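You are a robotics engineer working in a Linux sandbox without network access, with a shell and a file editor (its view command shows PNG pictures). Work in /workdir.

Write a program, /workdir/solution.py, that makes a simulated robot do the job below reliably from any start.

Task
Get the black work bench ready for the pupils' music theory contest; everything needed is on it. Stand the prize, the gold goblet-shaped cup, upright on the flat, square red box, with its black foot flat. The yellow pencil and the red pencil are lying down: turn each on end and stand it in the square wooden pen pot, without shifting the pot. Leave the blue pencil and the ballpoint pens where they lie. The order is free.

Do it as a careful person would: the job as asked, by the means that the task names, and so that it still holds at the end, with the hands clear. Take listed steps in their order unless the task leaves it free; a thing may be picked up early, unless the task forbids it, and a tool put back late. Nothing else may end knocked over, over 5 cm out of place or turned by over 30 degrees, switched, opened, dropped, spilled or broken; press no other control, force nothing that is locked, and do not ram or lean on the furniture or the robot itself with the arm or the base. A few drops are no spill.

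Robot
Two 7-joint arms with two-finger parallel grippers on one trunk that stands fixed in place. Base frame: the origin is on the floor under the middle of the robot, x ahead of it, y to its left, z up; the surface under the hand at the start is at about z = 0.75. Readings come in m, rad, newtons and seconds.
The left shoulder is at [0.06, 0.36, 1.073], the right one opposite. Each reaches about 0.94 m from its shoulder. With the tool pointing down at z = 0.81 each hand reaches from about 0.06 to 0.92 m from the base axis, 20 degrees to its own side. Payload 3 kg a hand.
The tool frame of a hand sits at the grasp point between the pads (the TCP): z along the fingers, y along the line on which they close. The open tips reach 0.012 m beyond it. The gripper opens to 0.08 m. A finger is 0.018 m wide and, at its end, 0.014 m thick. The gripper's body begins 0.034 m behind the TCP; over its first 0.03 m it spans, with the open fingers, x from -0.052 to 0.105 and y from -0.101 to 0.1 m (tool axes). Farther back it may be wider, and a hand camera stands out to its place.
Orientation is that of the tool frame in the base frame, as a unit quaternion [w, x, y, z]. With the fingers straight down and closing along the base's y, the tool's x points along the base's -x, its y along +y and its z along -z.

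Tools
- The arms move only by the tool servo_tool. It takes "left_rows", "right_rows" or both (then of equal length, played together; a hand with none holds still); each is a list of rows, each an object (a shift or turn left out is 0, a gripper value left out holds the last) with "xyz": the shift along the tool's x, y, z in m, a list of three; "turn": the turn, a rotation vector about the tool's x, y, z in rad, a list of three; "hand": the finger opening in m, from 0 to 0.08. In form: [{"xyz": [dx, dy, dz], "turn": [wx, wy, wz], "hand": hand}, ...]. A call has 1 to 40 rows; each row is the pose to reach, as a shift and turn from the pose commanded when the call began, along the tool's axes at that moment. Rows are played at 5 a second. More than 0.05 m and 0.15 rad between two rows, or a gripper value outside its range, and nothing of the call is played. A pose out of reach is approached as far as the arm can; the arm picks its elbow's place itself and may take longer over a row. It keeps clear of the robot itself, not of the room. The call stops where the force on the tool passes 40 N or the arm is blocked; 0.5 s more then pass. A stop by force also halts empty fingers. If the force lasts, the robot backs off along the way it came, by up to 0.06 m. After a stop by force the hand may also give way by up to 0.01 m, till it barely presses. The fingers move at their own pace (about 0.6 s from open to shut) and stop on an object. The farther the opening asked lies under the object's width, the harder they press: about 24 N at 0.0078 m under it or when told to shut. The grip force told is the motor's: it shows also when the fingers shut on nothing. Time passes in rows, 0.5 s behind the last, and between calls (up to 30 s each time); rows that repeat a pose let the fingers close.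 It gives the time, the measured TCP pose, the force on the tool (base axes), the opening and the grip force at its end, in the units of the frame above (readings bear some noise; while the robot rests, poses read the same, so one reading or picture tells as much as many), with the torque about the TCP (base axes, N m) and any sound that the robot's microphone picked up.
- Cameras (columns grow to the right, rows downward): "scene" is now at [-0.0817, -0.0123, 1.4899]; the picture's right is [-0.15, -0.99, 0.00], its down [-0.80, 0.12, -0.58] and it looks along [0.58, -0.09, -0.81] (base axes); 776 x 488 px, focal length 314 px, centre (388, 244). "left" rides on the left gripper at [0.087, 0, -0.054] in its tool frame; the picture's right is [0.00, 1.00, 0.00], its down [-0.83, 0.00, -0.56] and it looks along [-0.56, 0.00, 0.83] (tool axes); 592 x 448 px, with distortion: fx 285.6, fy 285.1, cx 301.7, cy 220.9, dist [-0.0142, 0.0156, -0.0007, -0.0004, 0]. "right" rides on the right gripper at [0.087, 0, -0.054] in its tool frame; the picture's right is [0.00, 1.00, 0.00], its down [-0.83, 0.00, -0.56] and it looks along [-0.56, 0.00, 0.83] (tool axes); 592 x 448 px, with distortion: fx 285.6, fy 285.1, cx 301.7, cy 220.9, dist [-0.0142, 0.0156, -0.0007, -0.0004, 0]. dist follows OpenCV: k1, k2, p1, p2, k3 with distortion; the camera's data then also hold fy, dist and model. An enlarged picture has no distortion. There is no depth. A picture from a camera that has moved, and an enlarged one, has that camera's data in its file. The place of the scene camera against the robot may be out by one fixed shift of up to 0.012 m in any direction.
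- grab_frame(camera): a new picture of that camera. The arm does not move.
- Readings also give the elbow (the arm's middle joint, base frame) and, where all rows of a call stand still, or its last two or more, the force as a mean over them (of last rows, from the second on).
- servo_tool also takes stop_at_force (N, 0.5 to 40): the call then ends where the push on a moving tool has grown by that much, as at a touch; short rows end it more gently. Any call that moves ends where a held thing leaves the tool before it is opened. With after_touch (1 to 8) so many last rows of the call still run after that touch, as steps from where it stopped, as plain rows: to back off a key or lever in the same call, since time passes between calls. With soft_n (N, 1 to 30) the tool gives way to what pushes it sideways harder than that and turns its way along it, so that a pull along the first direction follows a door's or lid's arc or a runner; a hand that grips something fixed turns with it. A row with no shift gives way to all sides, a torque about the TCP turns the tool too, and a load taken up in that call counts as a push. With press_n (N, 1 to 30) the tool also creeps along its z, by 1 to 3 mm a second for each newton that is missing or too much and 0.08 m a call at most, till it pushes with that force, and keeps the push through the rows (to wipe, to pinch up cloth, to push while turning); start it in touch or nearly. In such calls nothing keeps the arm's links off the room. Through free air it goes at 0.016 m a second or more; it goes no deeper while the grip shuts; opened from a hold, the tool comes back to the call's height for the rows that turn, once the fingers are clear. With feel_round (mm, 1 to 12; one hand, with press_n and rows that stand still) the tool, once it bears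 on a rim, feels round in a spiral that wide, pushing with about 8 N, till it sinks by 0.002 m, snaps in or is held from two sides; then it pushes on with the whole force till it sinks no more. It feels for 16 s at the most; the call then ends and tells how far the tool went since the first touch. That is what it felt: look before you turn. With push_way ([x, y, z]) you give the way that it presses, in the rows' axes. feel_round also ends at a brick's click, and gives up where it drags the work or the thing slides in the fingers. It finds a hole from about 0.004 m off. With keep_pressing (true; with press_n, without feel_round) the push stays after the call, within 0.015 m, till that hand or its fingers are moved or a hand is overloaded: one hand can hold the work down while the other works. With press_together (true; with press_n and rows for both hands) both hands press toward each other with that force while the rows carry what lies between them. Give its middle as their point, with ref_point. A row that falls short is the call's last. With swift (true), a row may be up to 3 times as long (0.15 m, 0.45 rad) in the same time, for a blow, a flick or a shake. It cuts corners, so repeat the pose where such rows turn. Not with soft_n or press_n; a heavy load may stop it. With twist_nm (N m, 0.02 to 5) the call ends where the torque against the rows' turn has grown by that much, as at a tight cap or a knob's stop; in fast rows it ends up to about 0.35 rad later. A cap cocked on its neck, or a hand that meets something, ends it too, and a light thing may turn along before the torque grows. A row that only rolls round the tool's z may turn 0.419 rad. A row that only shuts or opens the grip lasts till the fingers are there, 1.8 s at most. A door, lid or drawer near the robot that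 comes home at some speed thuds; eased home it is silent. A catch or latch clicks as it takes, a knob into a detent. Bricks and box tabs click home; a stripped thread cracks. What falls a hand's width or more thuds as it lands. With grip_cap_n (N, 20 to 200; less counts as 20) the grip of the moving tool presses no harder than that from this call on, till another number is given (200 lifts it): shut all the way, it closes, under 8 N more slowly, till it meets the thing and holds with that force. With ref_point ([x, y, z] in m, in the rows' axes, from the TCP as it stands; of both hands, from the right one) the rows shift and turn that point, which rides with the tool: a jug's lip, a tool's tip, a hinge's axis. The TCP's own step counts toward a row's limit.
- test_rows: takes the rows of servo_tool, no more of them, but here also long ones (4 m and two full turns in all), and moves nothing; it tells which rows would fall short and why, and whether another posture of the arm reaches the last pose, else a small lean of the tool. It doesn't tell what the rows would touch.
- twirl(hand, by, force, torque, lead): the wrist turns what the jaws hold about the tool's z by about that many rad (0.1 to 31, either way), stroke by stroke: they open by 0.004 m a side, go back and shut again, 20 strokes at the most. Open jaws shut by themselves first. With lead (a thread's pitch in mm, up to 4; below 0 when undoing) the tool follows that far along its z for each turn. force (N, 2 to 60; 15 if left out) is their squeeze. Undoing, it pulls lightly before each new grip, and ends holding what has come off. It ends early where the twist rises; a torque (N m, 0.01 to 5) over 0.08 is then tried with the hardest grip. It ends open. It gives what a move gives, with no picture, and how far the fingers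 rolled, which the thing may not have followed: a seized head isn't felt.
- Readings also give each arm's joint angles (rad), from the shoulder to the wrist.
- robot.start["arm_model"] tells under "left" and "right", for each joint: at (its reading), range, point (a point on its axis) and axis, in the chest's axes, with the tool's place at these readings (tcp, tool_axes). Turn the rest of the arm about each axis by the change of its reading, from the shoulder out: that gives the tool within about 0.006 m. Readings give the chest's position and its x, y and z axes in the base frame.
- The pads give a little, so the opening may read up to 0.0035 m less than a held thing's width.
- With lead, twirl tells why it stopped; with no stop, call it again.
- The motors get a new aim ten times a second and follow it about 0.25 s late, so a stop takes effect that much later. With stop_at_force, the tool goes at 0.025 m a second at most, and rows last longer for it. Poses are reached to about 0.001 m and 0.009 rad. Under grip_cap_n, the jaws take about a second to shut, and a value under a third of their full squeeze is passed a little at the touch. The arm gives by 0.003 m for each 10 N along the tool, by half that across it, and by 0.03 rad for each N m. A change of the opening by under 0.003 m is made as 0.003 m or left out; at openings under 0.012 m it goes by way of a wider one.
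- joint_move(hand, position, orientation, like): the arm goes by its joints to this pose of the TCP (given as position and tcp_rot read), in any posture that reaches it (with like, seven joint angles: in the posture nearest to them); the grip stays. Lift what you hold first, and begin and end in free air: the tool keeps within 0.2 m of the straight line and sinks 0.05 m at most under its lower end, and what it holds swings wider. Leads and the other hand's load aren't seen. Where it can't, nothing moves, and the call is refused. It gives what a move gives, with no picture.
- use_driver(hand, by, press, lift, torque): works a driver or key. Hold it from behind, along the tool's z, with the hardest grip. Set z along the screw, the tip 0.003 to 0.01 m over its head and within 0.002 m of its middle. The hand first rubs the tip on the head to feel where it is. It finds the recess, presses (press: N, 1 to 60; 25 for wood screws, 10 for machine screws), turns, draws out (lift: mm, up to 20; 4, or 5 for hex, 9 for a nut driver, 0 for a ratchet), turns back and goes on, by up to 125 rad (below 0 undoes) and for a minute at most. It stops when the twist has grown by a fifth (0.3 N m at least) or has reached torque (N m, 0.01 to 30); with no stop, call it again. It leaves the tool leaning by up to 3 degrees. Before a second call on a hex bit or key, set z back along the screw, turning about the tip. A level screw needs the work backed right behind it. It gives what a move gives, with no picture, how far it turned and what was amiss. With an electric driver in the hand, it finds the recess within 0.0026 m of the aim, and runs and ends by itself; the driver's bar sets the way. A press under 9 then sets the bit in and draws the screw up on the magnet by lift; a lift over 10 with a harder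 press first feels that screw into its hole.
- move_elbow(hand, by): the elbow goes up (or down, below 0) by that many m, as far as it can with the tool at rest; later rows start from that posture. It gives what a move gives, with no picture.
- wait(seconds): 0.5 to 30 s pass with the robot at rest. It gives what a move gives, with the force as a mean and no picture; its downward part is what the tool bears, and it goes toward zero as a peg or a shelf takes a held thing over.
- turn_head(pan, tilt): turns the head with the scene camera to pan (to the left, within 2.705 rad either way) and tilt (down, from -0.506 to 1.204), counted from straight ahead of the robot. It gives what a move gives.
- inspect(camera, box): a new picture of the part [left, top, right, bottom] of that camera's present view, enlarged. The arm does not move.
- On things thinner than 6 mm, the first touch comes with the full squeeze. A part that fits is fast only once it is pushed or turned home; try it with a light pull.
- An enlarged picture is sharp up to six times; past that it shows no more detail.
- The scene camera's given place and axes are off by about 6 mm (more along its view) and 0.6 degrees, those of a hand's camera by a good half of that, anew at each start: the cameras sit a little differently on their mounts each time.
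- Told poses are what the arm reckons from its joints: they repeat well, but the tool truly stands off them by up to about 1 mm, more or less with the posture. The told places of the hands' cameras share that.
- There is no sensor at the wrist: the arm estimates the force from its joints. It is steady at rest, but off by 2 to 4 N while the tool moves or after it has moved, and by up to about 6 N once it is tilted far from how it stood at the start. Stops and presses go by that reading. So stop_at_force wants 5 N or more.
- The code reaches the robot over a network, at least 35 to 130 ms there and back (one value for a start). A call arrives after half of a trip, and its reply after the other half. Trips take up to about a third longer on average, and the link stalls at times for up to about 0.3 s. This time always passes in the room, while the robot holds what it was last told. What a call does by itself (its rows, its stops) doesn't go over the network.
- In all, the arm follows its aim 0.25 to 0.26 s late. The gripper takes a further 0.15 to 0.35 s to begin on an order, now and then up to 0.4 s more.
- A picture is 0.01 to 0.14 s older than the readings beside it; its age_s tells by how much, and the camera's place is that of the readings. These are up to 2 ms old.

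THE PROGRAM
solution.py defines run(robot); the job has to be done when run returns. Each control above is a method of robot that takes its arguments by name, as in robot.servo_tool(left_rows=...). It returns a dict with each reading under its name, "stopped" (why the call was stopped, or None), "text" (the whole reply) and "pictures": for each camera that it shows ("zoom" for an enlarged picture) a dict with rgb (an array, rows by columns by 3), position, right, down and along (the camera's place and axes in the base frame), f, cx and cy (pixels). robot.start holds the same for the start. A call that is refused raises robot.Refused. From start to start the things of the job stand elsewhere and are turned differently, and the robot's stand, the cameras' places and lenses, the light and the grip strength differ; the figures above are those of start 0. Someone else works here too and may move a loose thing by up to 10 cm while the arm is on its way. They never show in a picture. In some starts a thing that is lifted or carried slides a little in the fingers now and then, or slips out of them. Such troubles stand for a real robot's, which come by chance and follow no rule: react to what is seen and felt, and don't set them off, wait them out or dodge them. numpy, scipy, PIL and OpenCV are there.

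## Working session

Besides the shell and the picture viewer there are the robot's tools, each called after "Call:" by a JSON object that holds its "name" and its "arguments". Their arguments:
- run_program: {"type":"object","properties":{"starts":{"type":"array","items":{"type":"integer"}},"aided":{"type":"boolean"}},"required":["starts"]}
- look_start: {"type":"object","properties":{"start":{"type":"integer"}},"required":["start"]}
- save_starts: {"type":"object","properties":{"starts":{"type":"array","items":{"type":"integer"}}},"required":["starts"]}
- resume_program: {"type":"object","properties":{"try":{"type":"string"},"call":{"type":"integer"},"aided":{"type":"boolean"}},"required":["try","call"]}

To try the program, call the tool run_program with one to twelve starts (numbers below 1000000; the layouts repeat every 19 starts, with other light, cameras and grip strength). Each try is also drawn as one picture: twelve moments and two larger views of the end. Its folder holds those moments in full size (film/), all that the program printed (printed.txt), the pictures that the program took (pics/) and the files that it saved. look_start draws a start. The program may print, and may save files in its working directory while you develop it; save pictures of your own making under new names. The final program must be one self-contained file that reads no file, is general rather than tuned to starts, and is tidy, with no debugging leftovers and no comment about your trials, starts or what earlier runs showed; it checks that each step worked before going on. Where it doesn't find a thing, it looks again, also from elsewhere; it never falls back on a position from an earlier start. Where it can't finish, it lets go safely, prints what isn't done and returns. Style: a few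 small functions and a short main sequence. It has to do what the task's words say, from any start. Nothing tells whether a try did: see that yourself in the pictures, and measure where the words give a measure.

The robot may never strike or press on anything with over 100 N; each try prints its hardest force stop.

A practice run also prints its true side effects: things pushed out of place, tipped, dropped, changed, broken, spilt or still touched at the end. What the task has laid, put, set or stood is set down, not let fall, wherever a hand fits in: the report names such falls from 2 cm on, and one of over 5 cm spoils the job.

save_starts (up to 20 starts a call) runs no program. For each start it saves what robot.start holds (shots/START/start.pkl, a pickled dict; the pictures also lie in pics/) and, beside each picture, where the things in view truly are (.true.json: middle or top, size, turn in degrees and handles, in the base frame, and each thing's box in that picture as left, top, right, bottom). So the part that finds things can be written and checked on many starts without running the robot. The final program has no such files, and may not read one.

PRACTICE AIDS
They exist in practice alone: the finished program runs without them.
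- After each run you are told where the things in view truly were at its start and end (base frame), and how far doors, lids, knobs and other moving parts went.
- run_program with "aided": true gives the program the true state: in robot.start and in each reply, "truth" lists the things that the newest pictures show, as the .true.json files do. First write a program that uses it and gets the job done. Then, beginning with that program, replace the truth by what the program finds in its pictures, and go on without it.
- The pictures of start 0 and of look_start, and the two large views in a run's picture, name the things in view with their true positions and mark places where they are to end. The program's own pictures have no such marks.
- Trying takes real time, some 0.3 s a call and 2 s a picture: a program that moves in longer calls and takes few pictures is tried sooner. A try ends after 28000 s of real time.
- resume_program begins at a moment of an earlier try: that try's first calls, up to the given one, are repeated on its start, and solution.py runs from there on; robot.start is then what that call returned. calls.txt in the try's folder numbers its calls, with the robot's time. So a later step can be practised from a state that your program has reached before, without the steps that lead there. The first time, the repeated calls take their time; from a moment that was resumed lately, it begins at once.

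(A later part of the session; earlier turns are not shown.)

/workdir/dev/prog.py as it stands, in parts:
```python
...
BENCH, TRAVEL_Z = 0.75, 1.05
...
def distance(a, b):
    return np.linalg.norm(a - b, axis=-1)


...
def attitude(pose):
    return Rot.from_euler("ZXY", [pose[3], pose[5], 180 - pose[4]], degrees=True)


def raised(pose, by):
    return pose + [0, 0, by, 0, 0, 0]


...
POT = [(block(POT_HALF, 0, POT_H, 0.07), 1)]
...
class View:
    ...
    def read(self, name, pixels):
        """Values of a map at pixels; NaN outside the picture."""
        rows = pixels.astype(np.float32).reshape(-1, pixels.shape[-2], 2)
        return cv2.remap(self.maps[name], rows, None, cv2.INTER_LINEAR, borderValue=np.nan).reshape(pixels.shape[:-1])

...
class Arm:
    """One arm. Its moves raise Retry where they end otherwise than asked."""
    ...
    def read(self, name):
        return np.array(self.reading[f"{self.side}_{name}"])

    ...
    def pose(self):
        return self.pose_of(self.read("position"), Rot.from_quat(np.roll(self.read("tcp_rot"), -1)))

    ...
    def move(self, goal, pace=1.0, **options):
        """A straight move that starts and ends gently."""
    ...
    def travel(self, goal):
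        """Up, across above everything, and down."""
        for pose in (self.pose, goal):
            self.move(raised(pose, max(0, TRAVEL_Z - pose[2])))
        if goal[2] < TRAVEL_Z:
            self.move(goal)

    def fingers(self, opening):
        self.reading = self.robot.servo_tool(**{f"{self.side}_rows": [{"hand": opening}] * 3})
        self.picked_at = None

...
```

Call:
{"name": "run_program", "arguments": {"starts": [2,12,11], "aided": true}}

```text
start 2: the program ran to its end; ended at 293 s after 151 calls; force stops 0; side effects: none; picture: runs/010_start2/film.png
truly, at the start (base frame, m): cup trophy middle [0.625, -0.112, 0.85], turned -175.0 degrees; medal box middle [0.455, -0.067, 0.767], turned 70.0 degrees; pencil middle [0.76, 0.152, 0.754], turned -6.0 degrees; pencil middle [0.76, 0.117, 0.754], turned -2.0 degrees; pen pot middle [0.59, 0.03, 0.795], turned 0.0 degrees; battery tester test key middle [0.713, -0.22, 0.774], slid to -0.0 (shut 0.0, open 0.003); battery tester middle [0.748, -0.22, 0.761], turned -90.0 degrees; air conditioner remote battery cover middle [0.704, -0.06, 0.78], turned to 0.0 degrees (shut 0.0, open 115.0); mobile phone home key middle [0.716, -0.357, 0.759], slid to -0.0 (shut 0.0, open 0.001); air conditioner remote timer key middle [0.752, -0.076, 0.774], slid to -0.0 (shut 0.0, open 0.003); pencil middle [0.76, 0.082, 0.754], turned 2.0 degrees; air conditioner remote cooler key middle [0.752, -0.044, 0.774], slid to -0.0 (shut 0.0, open 0.003); air conditioner remote swing key middle [0.776, -0.076, 0.774], slid to -0.0 (shut 0.0, open 0.003); mobile phone middle [0.78, -0.35, 0.754], turned -84.0 degrees; air conditioner remote middle [0.77, -0.06, 0.761], turned -90.0 degrees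; air conditioner remote warmer key middle [0.776, -0.044, 0.774], slid to -0.0 (shut 0.0, open 0.003)
truly, at the end (base frame, m): cup trophy middle [0.625, -0.112, 0.85], turned -175.0 degrees; medal box middle [0.455, -0.067, 0.767], turned 70.0 degrees; pencil middle [0.563, 0.14, 0.797], turned 93.0 degrees; pencil middle [0.699, 0.104, 0.754], turned -4.0 degrees; pencil middle [0.76, 0.084, 0.754], turned 2.0 degrees; pen pot middle [0.59, 0.03, 0.795], turned 0.0 degrees; air conditioner remote cooler key middle [0.752, -0.044, 0.774], slid to -0.0 (shut 0.0, open 0.003); air conditioner remote battery cover middle [0.704, -0.06, 0.78], turned to 0.0 degrees (shut 0.0, open 115.0); air conditioner remote warmer key middle [0.776, -0.044, 0.774], slid to -0.0 (shut 0.0, open 0.003); air conditioner remote power key middle [0.8, -0.044, 0.774], slid to -0.0 (shut 0.0, open 0.003); air conditioner remote middle [0.77, -0.06, 0.761], turned -90.0 degrees; air conditioner remote timer key middle [0.752, -0.076, 0.774], slid to -0.0 (shut 0.0, open 0.003); air conditioner remote swing key middle [0.776, -0.076, 0.774], slid to -0.0 (shut 0.0, open 0.003); air conditioner remote mode key middle [0.8, -0.076, 0.774], slid to -0.0 (shut 0.0, open 0.003); pencil eraser middle [0.92, 0.12, 0.756], turned 20.0 degrees; rechargeable battery middle [0.908, -0.05, 0.757], turned -96.0 degrees
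truly, parts that move: battery tester test key slides from 0 (shut) to 3 (open) mm: -0 at the start, -0 to -0 on the way, -0 at the end; air conditioner remote battery cover turns from 0 (shut) to 115 (open) degrees: 0 at the start, 0 to 0 on the way, 0 at the end; mobile phone home key slides from 0 (shut) to 1 (open) mm: -0 at the start, -0 to -0 on the way, -0 at the end; air conditioner remote timer key slides from 0 (shut) to 3 (open) mm: -0 at the start, -0 to -0 on the way, -0 at the end; air conditioner remote cooler key slides from 0 (shut) to 3 (open) mm: -0 at the start, -0 to -0 on the way, -0 at the end; air conditioner remote swing key slides from 0 (shut) to 3 (open) mm: -0 at the start, -0 to -0 on the way, -0 at the end; air conditioner remote warmer key slides from 0 (shut) to 3 (open) mm: -0 at the start, -0 to -0 on the way, -0 at the end; label printer power key slides from 0 (shut) to 3 (open) mm: -0 at the start, -0 to -0 on the way, -0 at the end

start 12: the program ran to its end; ended at 326 s after 171 calls; force stops 0; side effects: none; picture: runs/010_start12/film.png
truly, at the start (base frame, m): cup trophy middle [0.519, -0.112, 0.85], turned -153.0 degrees; medal box middle [0.64, -0.319, 0.767], turned -131.0 degrees; pencil middle [0.81, 0.152, 0.754], turned -6.0 degrees; pen pot top [0.64, 0.03, 0.755], turned 0.0 degrees; pencil middle [0.81, 0.117, 0.754], turned -2.0 degrees; pen pot middle [0.64, 0.03, 0.795], turned 0.0 degrees; mobile phone home key middle [0.766, -0.357, 0.759], slid to -0.0 (shut 0.0, open 0.001); battery tester test key middle [0.763, -0.22, 0.774], slid to -0.0 (shut 0.0, open 0.003); label printer power key middle [0.774, -0.494, 0.776], slid to -0.0 (shut 0.0, open 0.003); label printer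 letter z key middle [0.799, -0.492, 0.776], slid to -0.0 (shut 0.0, open 0.003); label printer letter x key middle [0.799, -0.509, 0.776], slid to -0.0 (shut 0.0, open 0.003); label printer clear key middle [0.774, -0.54, 0.776], slid to -0.0 (shut 0.0, open 0.003); label printer letter a key middle [0.817, -0.487, 0.776], slid to -0.0 (shut 0.0, open 0.003); mobile phone middle [0.83, -0.35, 0.754], turned -84.0 degrees; battery tester middle [0.798, -0.22, 0.761], turned -90.0 degrees; label printer letter c key middle [0.799, -0.526, 0.776], slid to -0.0 (shut 0.0, open 0.003)
truly, at the end (base frame, m): cup trophy middle [0.519, -0.112, 0.85], turned -153.0 degrees; medal box middle [0.64, -0.319, 0.767], turned -131.0 degrees; pencil middle [0.576, 0.122, 0.754], turned 178.0 degrees; pencil middle [0.718, 0.176, 0.754], turned 91.0 degrees; pen pot middle [0.64, 0.03, 0.795], turned 0.0 degrees; pencil middle [0.81, 0.082, 0.754], turned 2.0 degrees; air conditioner remote battery cover middle [0.754, -0.06, 0.78], turned to 0.0 degrees (shut 0.0, open 115.0); air conditioner remote cooler key middle [0.802, -0.044, 0.774], slid to -0.0 (shut 0.0, open 0.003); pencil eraser middle [0.97, 0.12, 0.756], turned 20.0 degrees; air conditioner remote warmer key middle [0.826, -0.044, 0.774], slid to -0.0 (shut 0.0, open 0.003); air conditioner remote power key middle [0.85, -0.044, 0.774], slid to -0.0 (shut 0.0, open 0.003); air conditioner remote middle [0.82, -0.06, 0.761], turned -90.0 degrees; battery tester test key middle [0.763, -0.22, 0.774], slid to -0.0 (shut 0.0, open 0.003); air conditioner remote timer key middle [0.802, -0.076, 0.774], slid to -0.0 (shut 0.0, open 0.003); air conditioner remote swing key middle [0.826, -0.076, 0.774], slid to -0.0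 (shut 0.0, open 0.003); headphones middle [0.672, 0.595, 0.77], turned 100.0 degrees
truly, parts that move: mobile phone home key slides from 0 (shut) to 1 (open) mm: -0 at the start, -0 to -0 on the way, -0 at the end; battery tester test key slides from 0 (shut) to 3 (open) mm: -0 at the start, -0 to -0 on the way, -0 at the end; label printer power key slides from 0 (shut) to 3 (open) mm: -0 at the start, -0 to -0 on the way, -0 at the end; label printer letter z key slides from 0 (shut) to 3 (open) mm: -0 at the start, -0 to -0 on the way, -0 at the end; label printer letter x key slides from 0 (shut) to 3 (open) mm: -0 at the start, -0 to -0 on the way, -0 at the end; label printer clear key slides from 0 (shut) to 3 (open) mm: -0 at the start, -0 to -0 on the way, -0 at the end; label printer letter a key slides from 0 (shut) to 3 (open) mm: -0 at the start, -0 to -0 on the way, -0 at the end; label printer letter c key slides from 0 (shut) to 3 (open) mm: -0 at the start, -0 to -0 on the way, -0 at the end

start 11: the program ran to its end; ended at 360 s after 194 calls; force stops 0; side effects: none; picture: runs/010_start11/film.png
truly, at the start (base frame, m): cup trophy middle [0.493, -0.056, 0.85], turned 22.0 degrees; medal box middle [0.52, -0.324, 0.767], turned -135.0 degrees; pencil middle [0.76, 0.202, 0.754], turned -6.0 degrees; pen pot top [0.59, 0.08, 0.755], turned 0.0 degrees; pencil middle [0.76, 0.167, 0.754], turned -2.0 degrees; pen pot middle [0.59, 0.08, 0.795], turned 0.0 degrees; battery tester test key middle [0.713, -0.17, 0.774], slid to -0.0 (shut 0.0, open 0.003); mobile phone home key middle [0.716, -0.307, 0.759], slid to -0.0 (shut 0.0, open 0.001); battery tester middle [0.748, -0.17, 0.761], turned -90.0 degrees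; mobile phone middle [0.78, -0.3, 0.754], turned -84.0 degrees; label printer power key middle [0.724, -0.444, 0.776], slid to -0.0 (shut 0.0, open 0.003); battery tester bay spring middle [0.78, -0.145, 0.768], slid to -0.0 (shut 0.0, open 0.003); pencil middle [0.76, 0.132, 0.754], turned 2.0 degrees; label printer letter z key middle [0.749, -0.442, 0.776], slid to -0.0 (shut 0.0, open 0.003); label printer letter a key middle [0.767, -0.437, 0.776], slid to -0.0 (shut 0.0, open 0.003); label printer letter x key middle [0.749, -0.459, 0.776], slid to -0.0 (shut 0.0, open 0.003)
truly, at the end (base frame, m): cup trophy middle [0.493, -0.056, 0.85], turned 22.0 degrees; medal box middle [0.52, -0.324, 0.767], turned -135.0 degrees; pencil middle [0.592, 0.08, 0.844], turned 0.0 degrees; pencil middle [0.76, 0.167, 0.754], turned -2.0 degrees; pen pot middle [0.59, 0.08, 0.795], turned 0.0 degrees; air conditioner remote battery cover middle [0.704, -0.01, 0.78], turned to 0.0 degrees (shut 0.0, open 115.0); air conditioner remote cooler key middle [0.752, 0.006, 0.774], slid to -0.0 (shut 0.0, open 0.003); pencil middle [0.76, 0.132, 0.754], turned 2.0 degrees; air conditioner remote timer key middle [0.752, -0.026, 0.774], slid to -0.0 (shut 0.0, open 0.003); air conditioner remote warmer key middle [0.776, 0.006, 0.774], slid to -0.0 (shut 0.0, open 0.003); air conditioner remote middle [0.77, -0.01, 0.761], turned -90.0 degrees; air conditioner remote swing key middle [0.776, -0.026, 0.774], slid to -0.0 (shut 0.0, open 0.003); air conditioner remote power key middle [0.8, 0.006, 0.774], slid to -0.0 (shut 0.0, open 0.003); air conditioner remote mode key middle [0.8, -0.026, 0.774], slid to -0.0 (shut 0.0, open 0.003); battery tester test key middle [0.713, -0.17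, 0.774], slid to -0.0 (shut 0.0, open 0.003); battery tester bay spring middle [0.78, -0.145, 0.768], slid to -0.0 (shut 0.0, open 0.003)
truly, parts that move: battery tester test key slides from 0 (shut) to 3 (open) mm: -0 at the start, -0 to -0 on the way, -0 at the end; mobile phone home key slides from 0 (shut) to 1 (open) mm: -0 at the start, -0 to -0 on the way, -0 at the end; label printer power key slides from 0 (shut) to 3 (open) mm: -0 at the start, -0 to -0 on the way, -0 at the end; battery tester bay spring slides from 0 (shut) to 3 (open) mm: -0 at the start, -0 to -0 on the way, -0 at the end; label printer letter z key slides from 0 (shut) to 3 (open) mm: -0 at the start, -0 to -0 on the way, -0 at the end; label printer letter a key slides from 0 (shut) to 3 (open) mm: -0 at the start, -0 to -0 on the way, -0 at the end; label printer letter x key slides from 0 (shut) to 3 (open) mm: -0 at the start, -0 to -0 on the way, -0 at the end; air conditioner remote battery cover turns from 0 (shut) to 115 (open) degrees: 0 at the start, 0 to 0 on the way, 0 at the end
```

```bash
cd /workdir && for r in 010_start2 010_start12 010_start11; do echo == $r; cut -c1-330 runs/$r/log.txt; done
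```

```text
== 010_start2
w0.000 failed stopped in row 5 (left hand): the held thing left the tool; the commanded pose i
w0.005 failed the left hand got no good hold
w0.000 laid ([-2.0, -0.0, 8.0], 150) w6.8 f40 ([20.0, -0.0, 2.0], 150) | 12s w6.1 ([20.0, -0.0, 3.0], 95) | POT 17s ([20.0, -0.0, 3.0], 95) | KEPT 30s ([20.0, -0.0, 3.0], 179)
w0.005 w7.1 f33 ([20.0, -0.0, -0.0], 150) | 4s w6.1 ([20.0, 0.0, -2.0], 177) | LOST 15s leg 3 stopped in row 4 (left hand): the held thing left 
w0.000 laid ([0.0, -0.0, 8.0], 150) w7.1 f40 ([20.0, 0.0, 0.0], 150) | POT 17s ([20.0, 1.0, 0.0], 95) | 27s w6.8 ([21.0, 0.0, -1.0], 138) | 30s w6.1 ([20.0, 0.0, -2.0], 120) | KEPT 30s ([20.0, 0.0, -2.0], 120)
w0.005 w7.1 f32 ([20.0, 0.0, -0.0], 90) | POT 17s ([19.0, -0.0, 0.0], 90) | KEPT 30s ([21.0, -0.0, -0.0], 90)
w0.000 w6.8 f40 ([20.0, 0.0, 0.0], 90) | LOST 16s leg 3 stopped in row 6 (left hand): the held thing left 
w0.005 failed the left hand got no good hold
== 010_start12
w0.000 laid ([1.0, 1.0, 8.0], 30) w6.9 f31 ([19.0, 1.0, -0.0], 30) | 4s w6.4 ([21.0, 0.0, 1.0], 62) | LOST 17s leg 4 stopped in row 5 (left hand): the held thing left 
w0.005 laid ([-0.0, -0.0, 8.0], 30) w7.1 f24 ([20.0, 0.0, 0.0], 31) | POT 17s ([20.0, -0.0, 1.0], 86) | KEPT 30s ([20.0, -0.0, -0.0], 39)
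w0.000 w7.1 f31 ([20.0, -0.0, 1.0], 30) | LOST 8s leg 1 stopped in row 18 (left hand): the held thing left
w0.005 failed stopped in row 21 (left hand): the held thing left the tool; the commanded pose 
w0.000 laid ([-1.0, -0.0, 9.0], 90) w7.1 f31 ([20.0, 1.0, 0.0], 90) | POT 17s ([21.0, -0.0, 1.0], 90) | 27s w6.9 ([20.0, 0.0, 1.0], 90) | KEPT 30s ([20.0, 1.0, 1.0], 90)
w0.005 w7.1 f24 ([20.0, -0.0, 1.0], 90) | POT 17s ([21.0, 0.0, 1.0], 90) | KEPT 30s ([20.0, 0.0, 1.0], 90)
w0.000 w7.1 f31 ([20.0, 0.0, 0.0], 90) | 12s w6.9 ([21.0, 0.0, 0.0], 89) | POT 17s ([21.0, -1.0, 0.0], 89) | KEPT 30s ([20.0, -0.0, 0.0], 78)
w0.005 w7.1 f24 ([21.0, 0.0, -0.0], 90) | POT 17s ([22.0, -0.0, -0.0], 90) | LOST 21s leg 6 stopped in row 10 (left hand): the held thing left
== 010_start11
w0.000 laid ([-0.0, 0.0, 9.0], 30) w7.0 f43 ([20.0, 0.0, 1.0], 30) | POT 17s ([21.0, 1.0, -0.0], 86) | 19s w6.2 ([20.0, 0.0, -1.0], 88) | 27s w5.9 ([22.0, -1.0, -2.0], 60) | KEPT 30s ([21.0, 0.0, -2.0], 60)
w0.005 w7.0 f35 ([20.0, -0.0, 1.0], 29) | LOST 4s leg 0 stopped in row 11 (left hand): the held thing left
w0.000 laid ([0.0, 0.0, 9.0], 90) w7.0 f43 ([20.0, 0.0, 1.0], 90) | POT 17s ([20.0, 0.0, 1.0], 90) | LOST 25s leg 6 stopped in row 27 (left hand): the held thing left
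w0.005 laid ([-0.0, -0.0, 8.0], 90) w7.0 f33 ([20.0, 0.0, 0.0], 91) | LOST 10s leg 1 stopped in row 26 (left hand): the held thing left
w0.000 laid ([-1.0, 0.0, 9.0], 122) w7.0 f43 ([20.0, -0.0, 0.0], 150) | 12s w6.7 ([19.0, -0.0, 1.0], 95) | POT 17s ([20.0, 0.0, 0.0], 94) | KEPT 30s ([20.0, -0.0, 0.0], 150)
w0.005 w7.0 f32 ([20.0, 0.0, 1.0], 150) | 4s w6.2 ([20.0, 0.0, 2.0], 122) | LOST 8s leg 1 stopped in row 18 (left hand): the held thing left
w0.000 laid ([1.0, -0.0, 9.0], 90) w6.7 f43 ([20.0, -0.0, -0.0], 90) | POT 17s ([21.0, -0.0, 0.0], 90) | KEPT 30s ([20.0, 0.0, -0.0], 90)
w0.005 w7.0 f32 ([20.0, 0.0, 0.0], 90) | POT 17s ([21.0, 0.0, 0.0], 90) | KEPT 30s ([21.0, 0.0, 0.0], 90)
```

```bash
cd /workdir && for r in 002_start11 003_start11 004_start10 004_start11 004_start12 004_start2 004_start4 004_start7 005_start12 005_start2 005_start7; do echo == $r; ls runs/$r | tr '\n' ' '; echo; grep -n -i "left the tool\|thud\|heard" runs/$r/calls.txt runs/$r/printed.txt runs/$r/log.txt 2>/dev/null | cut -c1-220 | head -8; done; head -c 1500 runs/004_start12/calls.txt
```

```text
== 002_start11
calls.txt film film.png p.pkl pics printed.txt solution.py 
== 003_start11
calls.txt film film.png pics printed.txt solution.py 
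runs/003_start11/printed.txt:9:13.7 right lift [ 0.493 -0.056  0.98 ] err [0.3 0.6 1.1] 0.16 stop stopped in row 5 (right hand): the held thing left the tool; the commanded pose is now the measured one F [-2.1, 1.4, -0.3
runs/003_start11/printed.txt:10:    TEXT ['stopped in row 5 (right hand): the held thing left the tool; the commanded pose is now the measured one']
== 004_start10
calls.txt film film.png p.pkl pics printed.txt solution.py 
== 004_start11
calls.txt film film.png p.pkl pics printed.txt solution.py 
runs/004_start11/printed.txt:46:84.0 left over [0.568 0.114 1.   ] err [34.8 41.3 -0.1] 0.69 stop stopped in row 3 (left hand): the held thing left the tool; the commanded p F [-2.2, 2.3, 2.6] w 0.0 33.6 q [-0.384, 0.293
runs/004_start11/printed.txt:47:    TEXT ['heard: thud']
== 004_start12
calls.txt film film.png p.pkl pics printed.txt solution.py 
runs/004_start12/printed.txt:21:40.0 right lift [ 0.519 -0.112  0.98 ] err [0.1 0.2 0.1] 0.28 stop stopped in row 5 (right hand): the held thing left the tool; the commanded  F [2.4, -0.3, 2.9] w 0.032 0.1 q [0.328, 0.03
== 004_start2
calls.txt film film.png p.pkl pics printed.txt solution.py 
runs/004_start2/printed.txt:21:40.0 right lift [ 0.625 -0.112  0.98 ] err [ 0.1  0.4 -1.2] 0.16 stop stopped in row 5 (right hand): the held thing left the tool; the commanded  F [1.7, -0.7, 0.4] w 0.0 29.5 q [0.326, 0.3
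runs/004_start2/printed.txt:74:127.8 left turn [0.64 0.15 1.  ] err [  8.7  -3.5 -13.8] 14.56 stop stopped in row 21 (left hand): the held thing left the tool; the commanded  F [-2.4, -0.3, 0.3] w 0.0 30.8 q [-0.641, 0.5
== 004_start4
calls.txt film film.png p.pkl pics printed.txt solution.py 
runs/004_start4/printed.txt:48:86.2 left in [0.618 0.164 0.895] err [-0.5 -0.6 26. ] 0.35 stop stopped in row 7 (left hand): the held thing left the tool; the commanded p F [0.3, 0.5, 1.8] w 0.0 33.4 q [-0.312, 0.483, 0.
== 004_start7
calls.txt film film.png p.pkl pics printed.txt solution.py 
runs/004_start7/printed.txt:21:39.0 right lift [ 0.422 -0.07   0.98 ] err [-0.7  0.3  0.1] 0.36 stop stopped in row 5 (right hand): the held thing left the tool; the commanded  F [1.6, 0.1, -0.1] w 0.0061 0.0 q [0.354, -
== 005_start12
calls.txt film film.png log.txt p.pkl pics printed.txt solution.py 
== 005_start2
calls.txt film film.png log.txt p.pkl pics printed.txt solution.py 
== 005_start7
calls.txt film film.png log.txt p.pkl pics printed.txt solution.py 
1 1.8 s servo_tool
2 7.8 s servo_tool
3 7.9 s grab_frame
4 11.1 s servo_tool
5 11.1 s grab_frame
6 14.7 s servo_tool
7 14.8 s grab_frame
8 17.0 s servo_tool
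9 23.0 s servo_tool
10 23.1 s grab_frame
11 26.2 s servo_tool
12 26.4 s grab_frame
13 30.0 s servo_tool
14 30.0 s grab_frame
15 31.6 s servo_tool
16 31.7 s grab_frame
17 33.1 s servo_tool
18 33.2 s grab_frame
19 36.2 s servo_tool
20 38.5 s servo_tool
21 40.0 s servo_tool
22 40.0 s grab_frame
23 41.8 s servo_tool
24 42.7 s servo_tool
25 42.8 s grab_frame
26 44.2 s servo_tool
27 44.3 s grab_frame
28 47.2 s servo_tool
29 48.8 s servo_tool
30 50.4 s servo_tool
31 50.5 s grab_frame
32 54.7 s servo_tool
33 54.8 s grab_frame
34 55.8 s servo_tool
35 60.0 s servo_tool
36 61.6 s servo_tool
37 63.4 s servo_tool
38 63.5 s grab_frame
39 66.7 s servo_tool
40 71.0 s servo_tool
41 71.1 s grab_frame
42 72.7 s servo_tool
43 77.5 s servo_tool
44 77.6 s grab_frame
45 79.2 s servo_tool
46 79.2 s grab_frame
47 82.6 s servo_tool
48 83.6 s servo_tool
49 85.2 s servo_tool
50 86.9 s servo_tool
51 87.0 s grab_frame
52 93.0 s servo_tool
53 93.0 s grab_frame
54 93.1 s grab_frame
55 94.7 s servo_tool
56 94.8 s grab_frame
57 97.0 s servo_tool
58 103.6 s servo_tool
59 104.7 s servo_tool
60 106.3 s servo_tool
61 107.7 s servo_tool
62 109.3 s servo_tool
63 109.4 s grab_frame
64 113.2 s servo_tool
65 117.7 s servo_tool
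66 117.8 s grab_frame
67 119.4 s servo_tool
68 119.5 s grab_frame
69 122.8 s servo_tool
70 123.8 s servo_tool
71 125.4 s servo_tool
72 127.
```

```bash
cd /workdir && for r in 007_start11 007_start12 007_start2; do echo == $r; cat runs/$r/printed.txt | cut -c1-170; done
```

```text
== 007_start11
146s the yellow pencil in the pot: stopped in row 13 (left hand): the held thing left the tool; the commanded pose is now the measured 
238s the yellow pencil in the pot: no grasp on the yellow pencil has room and is in reach
266s the red pencil in the pot: the red pencil has been moved
285s the yellow pencil in the pot: no grasp on the yellow pencil has room and is in reach
298s the yellow pencil in the pot: no grasp on the yellow pencil has room and is in reach
310s the yellow pencil in the pot: no grasp on the yellow pencil has room and is in reach
323s the yellow pencil in the pot: no grasp on the yellow pencil has room and is in reach
375s the red pencil in the pot: stopped in row 7 (left hand): the held thing left the tool; the commanded pose is now the measured one
468s Not done: the yellow pencil in the pot
== 007_start12
79s the cup on the box: the cup is not in view
247s the yellow pencil in the pot: stopped in row 7 (left hand): the held thing left the tool; the commanded pose is now the measured o
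277s the yellow pencil in the pot: the pen pot is not in view
362s the cup on the box: the cup is not upright
392s the yellow pencil in the pot: the pen pot is not in view
479s the cup on the box: the cup is not upright
509s the yellow pencil in the pot: the pen pot is not in view
646s the yellow pencil in the pot: the pen pot is not in view
735s the yellow pencil in the pot: the pen pot is not in view
826s the yellow pencil in the pot: the pen pot is not in view
929s the red pencil in the pot: stopped in row 6 (left hand): the held thing left the tool; the commanded pose is now the measured one
962s the red pencil in the pot: the red pencil has been moved
996s the red pencil in the pot: the red pencil has been moved
1048s the red pencil in the pot: stopped in row 36 (left hand): the held thing left the tool; the commanded pose is now the measured one
1066s the red pencil in the pot: no grasp on the red pencil has room and is in reach
1078s the red pencil in the pot: no grasp on the red pencil has room and is in reach
1090s the red pencil in the pot: no grasp on the red pencil has room and is in reach
1098s Not done: the yellow pencil in the pot; the red pencil in the pot
== 007_start2
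235s the red pencil in the pot: stopped in row 39 (left hand): the held thing left the tool; the commanded pose is now the measured one
334s Done.
```

Call:
{"name": "run_program", "arguments": {"starts": [4,7,10,5], "aided": true}}

```text
start 4: the program ran to its end; ended at 304 s after 155 calls; force stops 0; side effects: none; picture: runs/011_start4/film.png
truly, at the start (base frame, m): cup trophy middle [0.652, -0.22, 0.85], turned -108.0 degrees; medal box middle [0.491, -0.254, 0.767], turned -3.0 degrees; pencil middle [0.81, 0.252, 0.754], turned -6.0 degrees; pencil middle [0.81, 0.217, 0.754], turned -2.0 degrees; pen pot middle [0.64, 0.13, 0.795], turned 0.0 degrees; battery tester test key middle [0.763, -0.12, 0.774], slid to -0.0 (shut 0.0, open 0.003); mobile phone home key middle [0.766, -0.257, 0.759], slid to -0.0 (shut 0.0, open 0.001); battery tester middle [0.798, -0.12, 0.761], turned -90.0 degrees
truly, at the end (base frame, m): cup trophy middle [0.652, -0.22, 0.85], turned -108.0 degrees; medal box middle [0.491, -0.254, 0.767], turned -3.0 degrees; pencil middle [0.678, 0.233, 0.754], turned 9.0 degrees; pencil middle [0.696, 0.357, 0.754], turned 58.0 degrees; pen pot middle [0.64, 0.13, 0.795], turned 0.0 degrees; pencil middle [0.81, 0.182, 0.754], turned 2.0 degrees; air conditioner remote battery cover middle [0.754, 0.04, 0.78], turned to 0.0 degrees (shut 0.0, open 115.0); air conditioner remote cooler key middle [0.802, 0.056, 0.774], slid to -0.0 (shut 0.0, open 0.003); pencil eraser middle [0.97, 0.22, 0.756], turned 20.0 degrees; air conditioner remote warmer key middle [0.826, 0.056, 0.774], slid to -0.0 (shut 0.0, open 0.003); air conditioner remote power key middle [0.85, 0.056, 0.774], slid to -0.0 (shut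 0.0, open 0.003); air conditioner remote middle [0.82, 0.04, 0.761], turned -90.0 degrees; air conditioner remote timer key middle [0.802, 0.024, 0.774], slid to -0.0 (shut 0.0, open 0.003); headphones middle [0.672, 0.695, 0.77], turned 100.0 degrees; air conditioner remote swing key middle [0.826, 0.024, 0.774], slid to -0.0 (shut 0.0, open 0.003); label printer power key middle [0.774, -0.394, 0.776], slid to -0.0 (shut 0.0, open 0.003)
truly, parts that move: battery tester test key slides from 0 (shut) to 3 (open) mm: -0 at the start, -0 to -0 on the way, -0 at the end; mobile phone home key slides from 0 (shut) to 1 (open) mm: -0 at the start, -0 to -0 on the way, -0 at the end; label printer power key slides from 0 (shut) to 3 (open) mm: -0 at the start, -0 to -0 on the way, -0 at the end; label printer letter z key slides from 0 (shut) to 3 (open) mm: -0 at the start, -0 to -0 on the way, -0 at the end; label printer letter x key slides from 0 (shut) to 3 (open) mm: -0 at the start, -0 to -0 on the way, -0 at the end; label printer letter a key slides from 0 (shut) to 3 (open) mm: -0 at the start, -0 to -0 on the way, -0 at the end; label printer clear key slides from 0 (shut) to 3 (open) mm: -0 at the start, -0 to -0 on the way, -0 at the end; label printer letter c key slides from 0 (shut) to 3 (open) mm: -0 at the start, -0 to -0 on the way, -0 at the end

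start 7: the program crashed; ended at 15 s after 8 calls; force stops 0; side effects: none; picture: runs/011_start7/film.png
truly, at the start (base frame, m): cup trophy middle [0.422, -0.07, 0.85], turned -131.0 degrees; medal box middle [0.584, -0.435, 0.767], turned -167.0 degrees; pencil middle [0.71, 0.152, 0.754], turned -6.0 degrees; pen pot top [0.54, 0.03, 0.755], turned 0.0 degrees; pencil middle [0.71, 0.117, 0.754], turned -2.0 degrees; pen pot middle [0.54, 0.03, 0.795], turned 0.0 degrees; pencil middle [0.71, 0.082, 0.754], turned 2.0 degrees; mobile phone home key middle [0.666, -0.357, 0.759], slid to -0.0 (shut 0.0, open 0.001); battery tester test key middle [0.663, -0.22, 0.774], slid to -0.0 (shut 0.0, open 0.003); label printer power key middle [0.674, -0.494, 0.776], slid to -0.0 (shut 0.0, open 0.003); battery tester middle [0.698, -0.22, 0.761], turned -90.0 degrees; label printer letter z key middle [0.699, -0.492, 0.776], slid to -0.0 (shut 0.0, open 0.003); mobile phone middle [0.73, -0.35, 0.754], turned -84.0 degrees; label printer letter a key middle [0.717, -0.487, 0.776], slid to -0.0 (shut 0.0, open 0.003); label printer letter x key middle [0.699, -0.509, 0.776], slid to -0.0 (shut 0.0, open 0.003); label printer letter q key middle [0.735, -0.482, 0.776], slid to -0.0 (shut 0.0, open 0.003)
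truly, at the end (base frame, m): cup trophy middle [0.422, -0.07, 0.85], turned -131.0 degrees; medal box middle [0.584, -0.435, 0.767], turned -167.0 degrees; pencil middle [0.71, 0.152, 0.754], turned -6.0 degrees; pencil middle [0.71, 0.117, 0.754], turned -2.0 degrees; battery tester test key middle [0.663, -0.22, 0.774], slid to -0.0 (shut 0.0, open 0.003); mobile phone home key middle [0.666, -0.357, 0.759], slid to -0.0 (shut 0.0, open 0.001); battery tester middle [0.698, -0.22, 0.761], turned -90.0 degrees; battery tester bay spring middle [0.73, -0.195, 0.768], slid to -0.0 (shut 0.0, open 0.003); mobile phone middle [0.73, -0.35, 0.754], turned -84.0 degrees; pencil middle [0.71, 0.082, 0.754], turned 2.0 degrees; label printer power key middle [0.674, -0.494, 0.776], slid to -0.0 (shut 0.0, open 0.003); pen pot middle [0.54, 0.03, 0.795], turned 0.0 degrees; air conditioner remote timer key middle [0.702, -0.076, 0.774], slid to -0.0 (shut 0.0, open 0.003); air conditioner remote battery cover middle [0.654, -0.06, 0.78], turned to 0.0 degrees (shut 0.0, open 115.0); air conditioner remote swing key middle [0.726, -0.076, 0.774], slid to -0.0 (shut 0.0, open 0.003); label printer clear key middle [0.674, -0.54, 0.776], slid to -0.0 (shut 0.0, open 0.003)
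truly, parts that move: mobile phone home key slides from 0 (shut) to 1 (open) mm: -0 at the start, -0 to -0 on the way, -0 at the end; battery tester test key slides from 0 (shut) to 3 (open) mm: -0 at the start, -0 to -0 on the way, -0 at the end; label printer power key slides from 0 (shut) to 3 (open) mm: -0 at the start, -0 to -0 on the way, -0 at the end; label printer letter z key slides from 0 (shut) to 3 (open) mm: -0 at the start, -0 to -0 on the way, -0 at the end; label printer letter a key slides from 0 (shut) to 3 (open) mm: -0 at the start, -0 to -0 on the way, -0 at the end; label printer letter x key slides from 0 (shut) to 3 (open) mm: -0 at the start, -0 to -0 on the way, -0 at the end; label printer letter q key slides from 0 (shut) to 3 (open) mm: -0 at the start, -0 to -0 on the way, -0 at the end; label printer letter s key slides from 0 (shut) to 3 (open) mm: -0 at the start, -0 to -0 on the way, -0 at the end
Traceback (most recent call last):
  File "solution.py", line 724, in run
    pot = np.array(truth('left', 'pen pot')[0]['centre'])
                   ~~~~~~~~~~~~~~~~~~~~~~~~^^^
IndexError: list index out of range

start 10: the program ran to its end; ended at 227 s after 109 calls; force stops 0; side effects: none; picture: runs/011_start10/film.png
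truly, at the start (base frame, m): cup trophy middle [0.533, 0.126, 0.85], turned -44.0 degrees; medal box middle [0.556, -0.116, 0.767], turned -71.0 degrees; pencil middle [0.81, 0.252, 0.754], turned -6.0 degrees; pencil middle [0.81, 0.217, 0.754], turned -2.0 degrees; battery tester test key middle [0.763, -0.12, 0.774], slid to -0.0 (shut 0.0, open 0.003); pen pot middle [0.64, 0.13, 0.795], turned 0.0 degrees; air conditioner remote battery cover middle [0.754, 0.04, 0.78], turned to 0.0 degrees (shut 0.0, open 115.0); battery tester middle [0.798, -0.12, 0.761], turned -90.0 degrees; mobile phone home key middle [0.766, -0.257, 0.759], slid to -0.0 (shut 0.0, open 0.001); battery tester bay spring middle [0.83, -0.095, 0.768], slid to -0.0 (shut 0.0, open 0.003); air conditioner remote timer key middle [0.802, 0.024, 0.774], slid to -0.0 (shut 0.0, open 0.003); air conditioner remote cooler key middle [0.802, 0.056, 0.774], slid to -0.0 (shut 0.0, open 0.003); air conditioner remote swing key middle [0.826, 0.024, 0.774], slid to -0.0 (shut 0.0, open 0.003); air conditioner remote middle [0.82, 0.04, 0.761], turned -90.0 degrees; air conditioner remote warmer key middle [0.826, 0.056, 0.774], slid to -0.0 (shut 0.0, open 0.003); mobile phone middle [0.83, -0.25, 0.754], turned -84.0 degrees
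truly, at the end (base frame, m): cup trophy middle [0.533, 0.126, 0.85], turned -44.0 degrees; medal box middle [0.556, -0.116, 0.767], turned -71.0 degrees; pencil middle [0.759, 0.247, 0.754], turned -7.0 degrees; pencil middle [0.812, 0.227, 0.754], turned -1.0 degrees; pencil middle [0.81, 0.182, 0.754], turned 2.0 degrees; pen pot middle [0.64, 0.13, 0.795], turned 0.0 degrees; air conditioner remote cooler key middle [0.802, 0.056, 0.774], slid to -0.0 (shut 0.0, open 0.003); air conditioner remote warmer key middle [0.826, 0.056, 0.774], slid to -0.0 (shut 0.0, open 0.003); air conditioner remote battery cover middle [0.754, 0.04, 0.78], turned to 0.0 degrees (shut 0.0, open 115.0); air conditioner remote power key middle [0.85, 0.056, 0.774], slid to -0.0 (shut 0.0, open 0.003); pencil eraser middle [0.97, 0.22, 0.756], turned 20.0 degrees; air conditioner remote middle [0.82, 0.04, 0.761], turned -90.0 degrees; air conditioner remote timer key middle [0.802, 0.024, 0.774], slid to -0.0 (shut 0.0, open 0.003); air conditioner remote swing key middle [0.826, 0.024, 0.774], slid to -0.0 (shut 0.0, open 0.003); air conditioner remote mode key middle [0.85, 0.024, 0.774], slid to -0.0 (shut 0.0, open 0.003); rechargeable battery middle [0.958, 0.05, 0.757], turned -96.0 degrees
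truly, parts that move: battery tester test key slides from 0 (shut) to 3 (open) mm: -0 at the start, -0 to -0 on the way, -0 at the end; air conditioner remote battery cover turns from 0 (shut) to 115 (open) degrees: 0 at the start, 0 to 0 on the way, 0 at the end; mobile phone home key slides from 0 (shut) to 1 (open) mm: -0 at the start, -0 to -0 on the way, -0 at the end; battery tester bay spring slides from 0 (shut) to 3 (open) mm: -0 at the start, -0 to -0 on the way, -0 at the end; air conditioner remote timer key slides from 0 (shut) to 3 (open) mm: -0 at the start, -0 to -0 on the way, -0 at the end; air conditioner remote cooler key slides from 0 (shut) to 3 (open) mm: -0 at the start, -0 to -0 on the way, -0 at the end; air conditioner remote swing key slides from 0 (shut) to 3 (open) mm: -0 at the start, -0 to -0 on the way, -0 at the end; air conditioner remote warmer key slides from 0 (shut) to 3 (open) mm: -0 at the start, -0 to -0 on the way, -0 at the end

start 5: the program ran to its end; ended at 318 s after 157 calls; force stops 0; side effects: none; picture: runs/011_start5/film.png
truly, at the start (base frame, m): cup trophy middle [0.444, -0.221, 0.85], turned -68.0 degrees; medal box middle [0.608, -0.102, 0.767], turned 148.0 degrees; pencil middle [0.76, 0.202, 0.754], turned -6.0 degrees; pencil middle [0.76, 0.167, 0.754], turned -2.0 degrees; battery tester test key middle [0.713, -0.17, 0.774], slid to -0.0 (shut 0.0, open 0.003); pen pot middle [0.59, 0.08, 0.795], turned 0.0 degrees; air conditioner remote battery cover middle [0.704, -0.01, 0.78], turned to 0.0 degrees (shut 0.0, open 115.0); battery tester middle [0.748, -0.17, 0.761], turned -90.0 degrees; mobile phone home key middle [0.716, -0.307, 0.759], slid to -0.0 (shut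 0.0, open 0.001); air conditioner remote timer key middle [0.752, -0.026, 0.774], slid to -0.0 (shut 0.0, open 0.003); air conditioner remote cooler key middle [0.752, 0.006, 0.774], slid to -0.0 (shut 0.0, open 0.003); air conditioner remote swing key middle [0.776, -0.026, 0.774], slid to -0.0 (shut 0.0, open 0.003); mobile phone middle [0.78, -0.3, 0.754], turned -84.0 degrees
truly, at the end (base frame, m): cup trophy middle [0.444, -0.221, 0.85], turned -68.0 degrees; medal box middle [0.608, -0.102, 0.767], turned 148.0 degrees; pencil middle [0.588, 0.085, 0.844], turned 0.0 degrees; pen pot top [0.59, 0.08, 0.755], turned 0.0 degrees; pencil middle [0.76, 0.167, 0.754], turned -2.0 degrees; pen pot middle [0.59, 0.08, 0.795], turned 0.0 degrees; air conditioner remote battery cover middle [0.704, -0.01, 0.78], turned to 0.0 degrees (shut 0.0, open 115.0); air conditioner remote cooler key middle [0.752, 0.006, 0.774], slid to -0.0 (shut 0.0, open 0.003); pencil middle [0.76, 0.132, 0.754], turned 2.0 degrees; air conditioner remote timer key middle [0.752, -0.026, 0.774], slid to -0.0 (shut 0.0, open 0.003); air conditioner remote warmer key middle [0.776, 0.006, 0.774], slid to -0.0 (shut 0.0, open 0.003); air conditioner remote middle [0.77, -0.01, 0.761], turned -90.0 degrees; air conditioner remote swing key middle [0.776, -0.026, 0.774], slid to -0.0 (shut 0.0, open 0.003); air conditioner remote power key middle [0.8, 0.006, 0.774], slid to -0.0 (shut 0.0, open 0.003); air conditioner remote mode key middle [0.8, -0.026, 0.774], slid to -0.0 (shut 0.0, open 0.003); battery tester test key middle [0.713, -0.17, 0.774], slid to -0.0 (shut 0.0, open 0.003)
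truly, parts that move: battery tester test key slides from 0 (shut) to 3 (open) mm: -0 at the start, -0 to -0 on the way, -0 at the end; air conditioner remote battery cover turns from 0 (shut) to 115 (open) degrees: 0 at the start, 0 to 0 on the way, 0 at the end; mobile phone home key slides from 0 (shut) to 1 (open) mm: -0 at the start, -0 to -0 on the way, -0 at the end; air conditioner remote timer key slides from 0 (shut) to 3 (open) mm: -0 at the start, -0 to -0 on the way, -0 at the end; air conditioner remote cooler key slides from 0 (shut) to 3 (open) mm: -0 at the start, -0 to -0 on the way, -0 at the end; air conditioner remote swing key slides from 0 (shut) to 3 (open) mm: -0 at the start, -0 to -0 on the way, -0 at the end; label printer power key slides from 0 (shut) to 3 (open) mm: -0 at the start, -0 to -0 on the way, -0 at the end; label printer letter z key slides from 0 (shut) to 3 (open) mm: -0 at the start, -0 to -0 on the way, -0 at the end
```

```bash
cd /workdir && for r in runs/011*; do echo == $r; cut -c1-230 $r/log.txt; done; grep -h "left the tool" runs/007*/log.txt | sed -E 's/ +/ /g' | cut -c1-260
```

```text
== runs/011_start10
w0.000 failed the left hand got no good hold
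w0.005 failed the left hand got no good hold
w0.000 failed the left hand got no good hold
w0.005 failed the left hand got no good hold
w0.000 failed the left hand got no good hold
w0.005 failed the left hand got no good hold
w0.000 failed the left hand got no good hold
w0.005 failed the left hand got no good hold
== runs/011_start4
w0.000 laid ([-0.0, 0.0, 9.0], 30) w7.0 f43 ([20.0, -0.0, 0.0], 30) | 12s w6.8 ([19.0, -0.0, 1.0], 86) | POT 17s ([20.0, -0.0, 0.0], 86) | KEPT 30s ([20.0, -0.0, 0.0], 30)
w0.005 w7.0 f33 ([20.0, -0.0, 1.0], 30) | 4s w6.8 ([19.0, -0.0, 2.0], 38) | POT 17s ([20.0, -0.0, 2.0], 86) | KEPT 30s ([20.0, -1.0, 1.0], 39)
w0.000 w7.0 f43 ([21.0, -1.0, 1.0], 31) | POT 17s ([21.0, -0.0, 1.0], 85) | 27s w6.8 ([20.0, -0.0, 1.0], 37) | KEPT 30s ([20.0, 0.0, 1.0], 38)
w0.005 w7.0 f33 ([20.0, -0.0, 1.0], 30) | 5s w6.6 ([21.0, -1.0, 9.0], 62) | POT 18s ([22.0, 0.0, 8.0], 98) | LOST 26s leg 6 stopped in row 29 (left hand): the held thing left
w0.000 failed stopped in row 6 (left hand): the held thing left the tool; the commanded pose i
w0.005 failed the left hand got no good hold
w0.000 failed stopped in row 6 (left hand): the held thing left the tool; the commanded pose i
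w0.005 laid ([-0.0, -1.0, 9.0], 30) w7.1 f33 ([20.0, 0.0, 0.0], 30) | LOST 9s leg 1 stopped in row 24 (left hand): the held thing left
== runs/011_start5
w0.000 laid ([0.0, -0.0, 9.0], 30) w7.3 f27 ([19.0, -0.0, 1.0], 30) | POT 16s ([19.0, 0.0, 0.0], 86) | KEPT 29s ([19.0, 0.0, 1.0], 30)
w0.005 w7.3 f21 ([19.0, -0.0, -0.0], 30) | POT 17s ([19.0, 0.0, -0.0], 86) | KEPT 30s ([19.0, -0.0, -0.0], 30)
w0.000 w7.3 f27 ([19.0, 0.0, 1.0], 30) | POT 17s ([19.0, -0.0, 1.0], 86) | KEPT 30s ([19.0, -1.0, 1.0], 30)
w0.005 w7.3 f21 ([19.0, -0.0, -0.0], 31) | POT 16s ([19.0, 1.0, 0.0], 86) | KEPT 29s ([19.0, -0.0, 0.0], 30)
w0.000 w7.3 f28 ([20.0, -1.0, 1.0], 30) | POT 17s ([20.0, 0.0, 1.0], 85) | KEPT 29s ([20.0, 0.0, 1.0], 30)
w0.005 w7.3 f22 ([21.0, -0.0, 0.0], 30) | POT 17s ([21.0, -0.0, -1.0], 85) | KEPT 29s ([20.0, -0.0, -0.0], 30)
w0.000 w7.3 f27 ([20.0, -0.0, 0.0], 31) | POT 17s ([21.0, 0.0, 1.0], 86) | KEPT 29s ([21.0, -1.0, 1.0], 31)
w0.005 w7.3 f22 ([20.0, -0.0, 0.0], 30) | POT 17s ([19.0, -0.0, 0.0], 86) | KEPT 29s ([20.0, 0.0, 0.0], 29)
== runs/011_start7
83 146.0 l 40 [0.6798 0.2589 0.8429] [-165.7 6.8 -0.2] F [-1.0, -2.7, -0.4] w 0.0 32.6 q [-0.2 0.6 0.4 1.8 -0.2 0.9 -2.6] stopped in row 13 (left hand): the held thing left the tool; the commanded pose is now the measured one 
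PRINT the yellow pencil in the pot: stopped in row 13 (left hand): the held thing left the tool; the commanded pose is now the measured one
234 375.2 l 9 [0.6331 0.1514 1.0031] [-90.1 80.3 -2.3] F [-1.8, 1.6, 0.9] w 0.0 29.1 q [-1.2 1.4 1.4 2.1 0.1 0.6 -1.6] stopped in row 7 (left hand): the held thing left the tool; the commanded pose is now the measured one ['heard: thud']
PRINT the red pencil in the pot: stopped in row 7 (left hand): the held thing left the tool; the commanded pose is now the measured one
133 246.8 l 10 [0.6394 0.0994 1.0052] [-89. 80.9 2.4] F [1.6, 3.5, 0.2] w 0.0 24.4 q [-0.9 0.9 1.2 2. 1. 0.8 -2.3] stopped in row 7 (left hand): the held thing left the tool; the commanded pose is now the measured one ['heard: thud']
PRINT the yellow pencil in the pot: stopped in row 7 (left hand): the held thing left the tool; the commanded pose is now the measured one
488 928.9 l 6 [0.7292 0.2052 0.8145] [-182.7 -12.1 0.3] F [1.5, 0.0, 0.8] w 0.0 24.1 q [-2.3 -0.8 2.5 1.8 0.8 0.6 -3.4] stopped in row 6 (left hand): the held thing left the tool; the commanded pose is now the measured one 
PRINT the red pencil in the pot: stopped in row 6 (left hand): the held thing left the tool; the commanded pose is now the measured one
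556 1048.3 l 39 [0.7278 0.2088 0.9475] [-91.4 75.6 0.2] F [-0.3, 2.2, -1.9] w 0.0 23.9 q [-2.6 -0.9 2.3 1.6 1.8 1.9 -2.3] stopped in row 36 (left hand): the held thing left the tool; the commanded pose is now the measured one 
PRINT the red pencil in the pot: stopped in row 36 (left hand): the held thing left the tool; the commanded pose is now the measured one
132 235.4 l 39 [0.679 0.2105 0.9505] [-89.8 77.9 -0. ] F [-0.4, 0.1, 0.3] w 0.0 30.7 q [-1. 1.1 1.1 1.9 0.6 0.9 -2.1] stopped in row 39 (left hand): the held thing left the tool; the commanded pose is now the measured one 
PRINT the red pencil in the pot: stopped in row 39 (left hand): the held thing left the tool; the commanded pose is now the measured one
```

```bash
cd /workdir && cat > dev/exp4.py <<'EOF'


def run(robot):
    log = open('log.txt', 'w')
    def L(*a): log.write(' '.join(map(str, a)) + '\n'); log.flush()
    arm, other = Arm(robot, 'left'), Arm(robot, 'right')
    robot.turn_head(pan=0.0, tilt=0.8)
    def truth(cam, name='pencil'):
        return [t for t in robot.grab_frame(camera=cam)['truth'] if t['name'] == name and 'centre' in t]
    other.travel(np.array([0.66, -0.3, 1.14, 90, 0, 0]))
    view = np.array([0.66, 0.3, 1.1, -90, 5, 0])
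    arm.travel(view)
    def state():
        t = min(truth('left'), key=lambda t: distance(np.array(t['centre']), arm.pose[:3]))
        return np.round(attitude(arm.pose).inv().apply(np.array(t['centre']) - arm.pose[:3]) * 1000).astype(int).tolist(), t['tilt']
    def pose_at(t):
        a = (t['yaw'] + 90) % 180 - 90
        return np.r_[t['centre'], a - 180 if a > -30 else a, 0, 0]
    pot = np.array((truth('left', 'pen pot') + truth('scene', 'pen pot') + truth('right', 'pen pot'))[0]['centre'])
    for k in range(9):
        w = (0.0074, 0.007, 0.0066)[k % 3]
        out = 'w%.4f' % w
        try:
            arm.travel(view)
            t = max([t for t in truth('left') if t['centre'][2] < 0.76 and distance(np.array(t['centre'][:2]), pot[:2]) > 0.11 and t['centre'][1] < 0.5], key=lambda t: t['centre'][1])
            g = pose_at(t); g[2] = BENCH + 0.011
            arm.fingers(0.024); arm.travel(raised(g, 0.1)); arm.move(raised(g, 0.01), pace=0.7); arm.move(g)
            out += ' z%.1f F%s' % (arm.pose[2] * 1000 - 750, arm.read('force'))
            arm.reading = robot.servo_tool(left_rows=[{'hand': w}] * 5)
            t0 = arm.reading['t']; out += ' w%.1f f%.0f' % (arm.read('grip_width') * 1000, arm.read('finger_force'))
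            arm.move(raised(arm.pose, 0.04)); out += ' w%.1f f%.0f %s' % (arm.read('grip_width') * 1000, arm.read('finger_force'), state()); last = arm.read('grip_width')
            base = np.r_[pot[:2] + [0.05, 0.22], 0.88, -180, 0, 0]
            try:
                up = np.r_[base[:2], 0.97, -90, 85, 0]
                for i, p in enumerate([base, up, raised(up, 0.05), up + [-0.08, -0.06, 0.05, 0, 0, 0], up + [-0.08, -0.06, -0.03, 0, 0, 0], up, base, np.r_[base[:2], 0.8, base[3:]]]):
                    arm.move(p, pace=0.8)
                    if i == 4: out += ' | POT %s' % (state(),)
                    if abs(arm.read('grip_width') - last) > 0.00015:
                        last = arm.read('grip_width'); out += ' | %.0fs w%.1f f%.0f %s' % (arm.reading['t'] - t0, last * 1000, arm.read('finger_force'), state())
                out += ' | KEPT %.0fs %s' % (arm.reading['t'] - t0, state())
                arm.move(np.r_[base[:2], 0.764, base[3:]])
            except Retry as e:
                out += ' | LOST %.0fs leg %d %s' % (arm.reading['t'] - t0, i, str(e)[:50])
            L(out)
        except (Retry, ValueError) as e:
            L(out, 'failed', str(e)[:80])
        arm.fingers(0.024)
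EOF
cat dev/prog.py dev/exp4.py > solution.py
```

```text
(no output)
```

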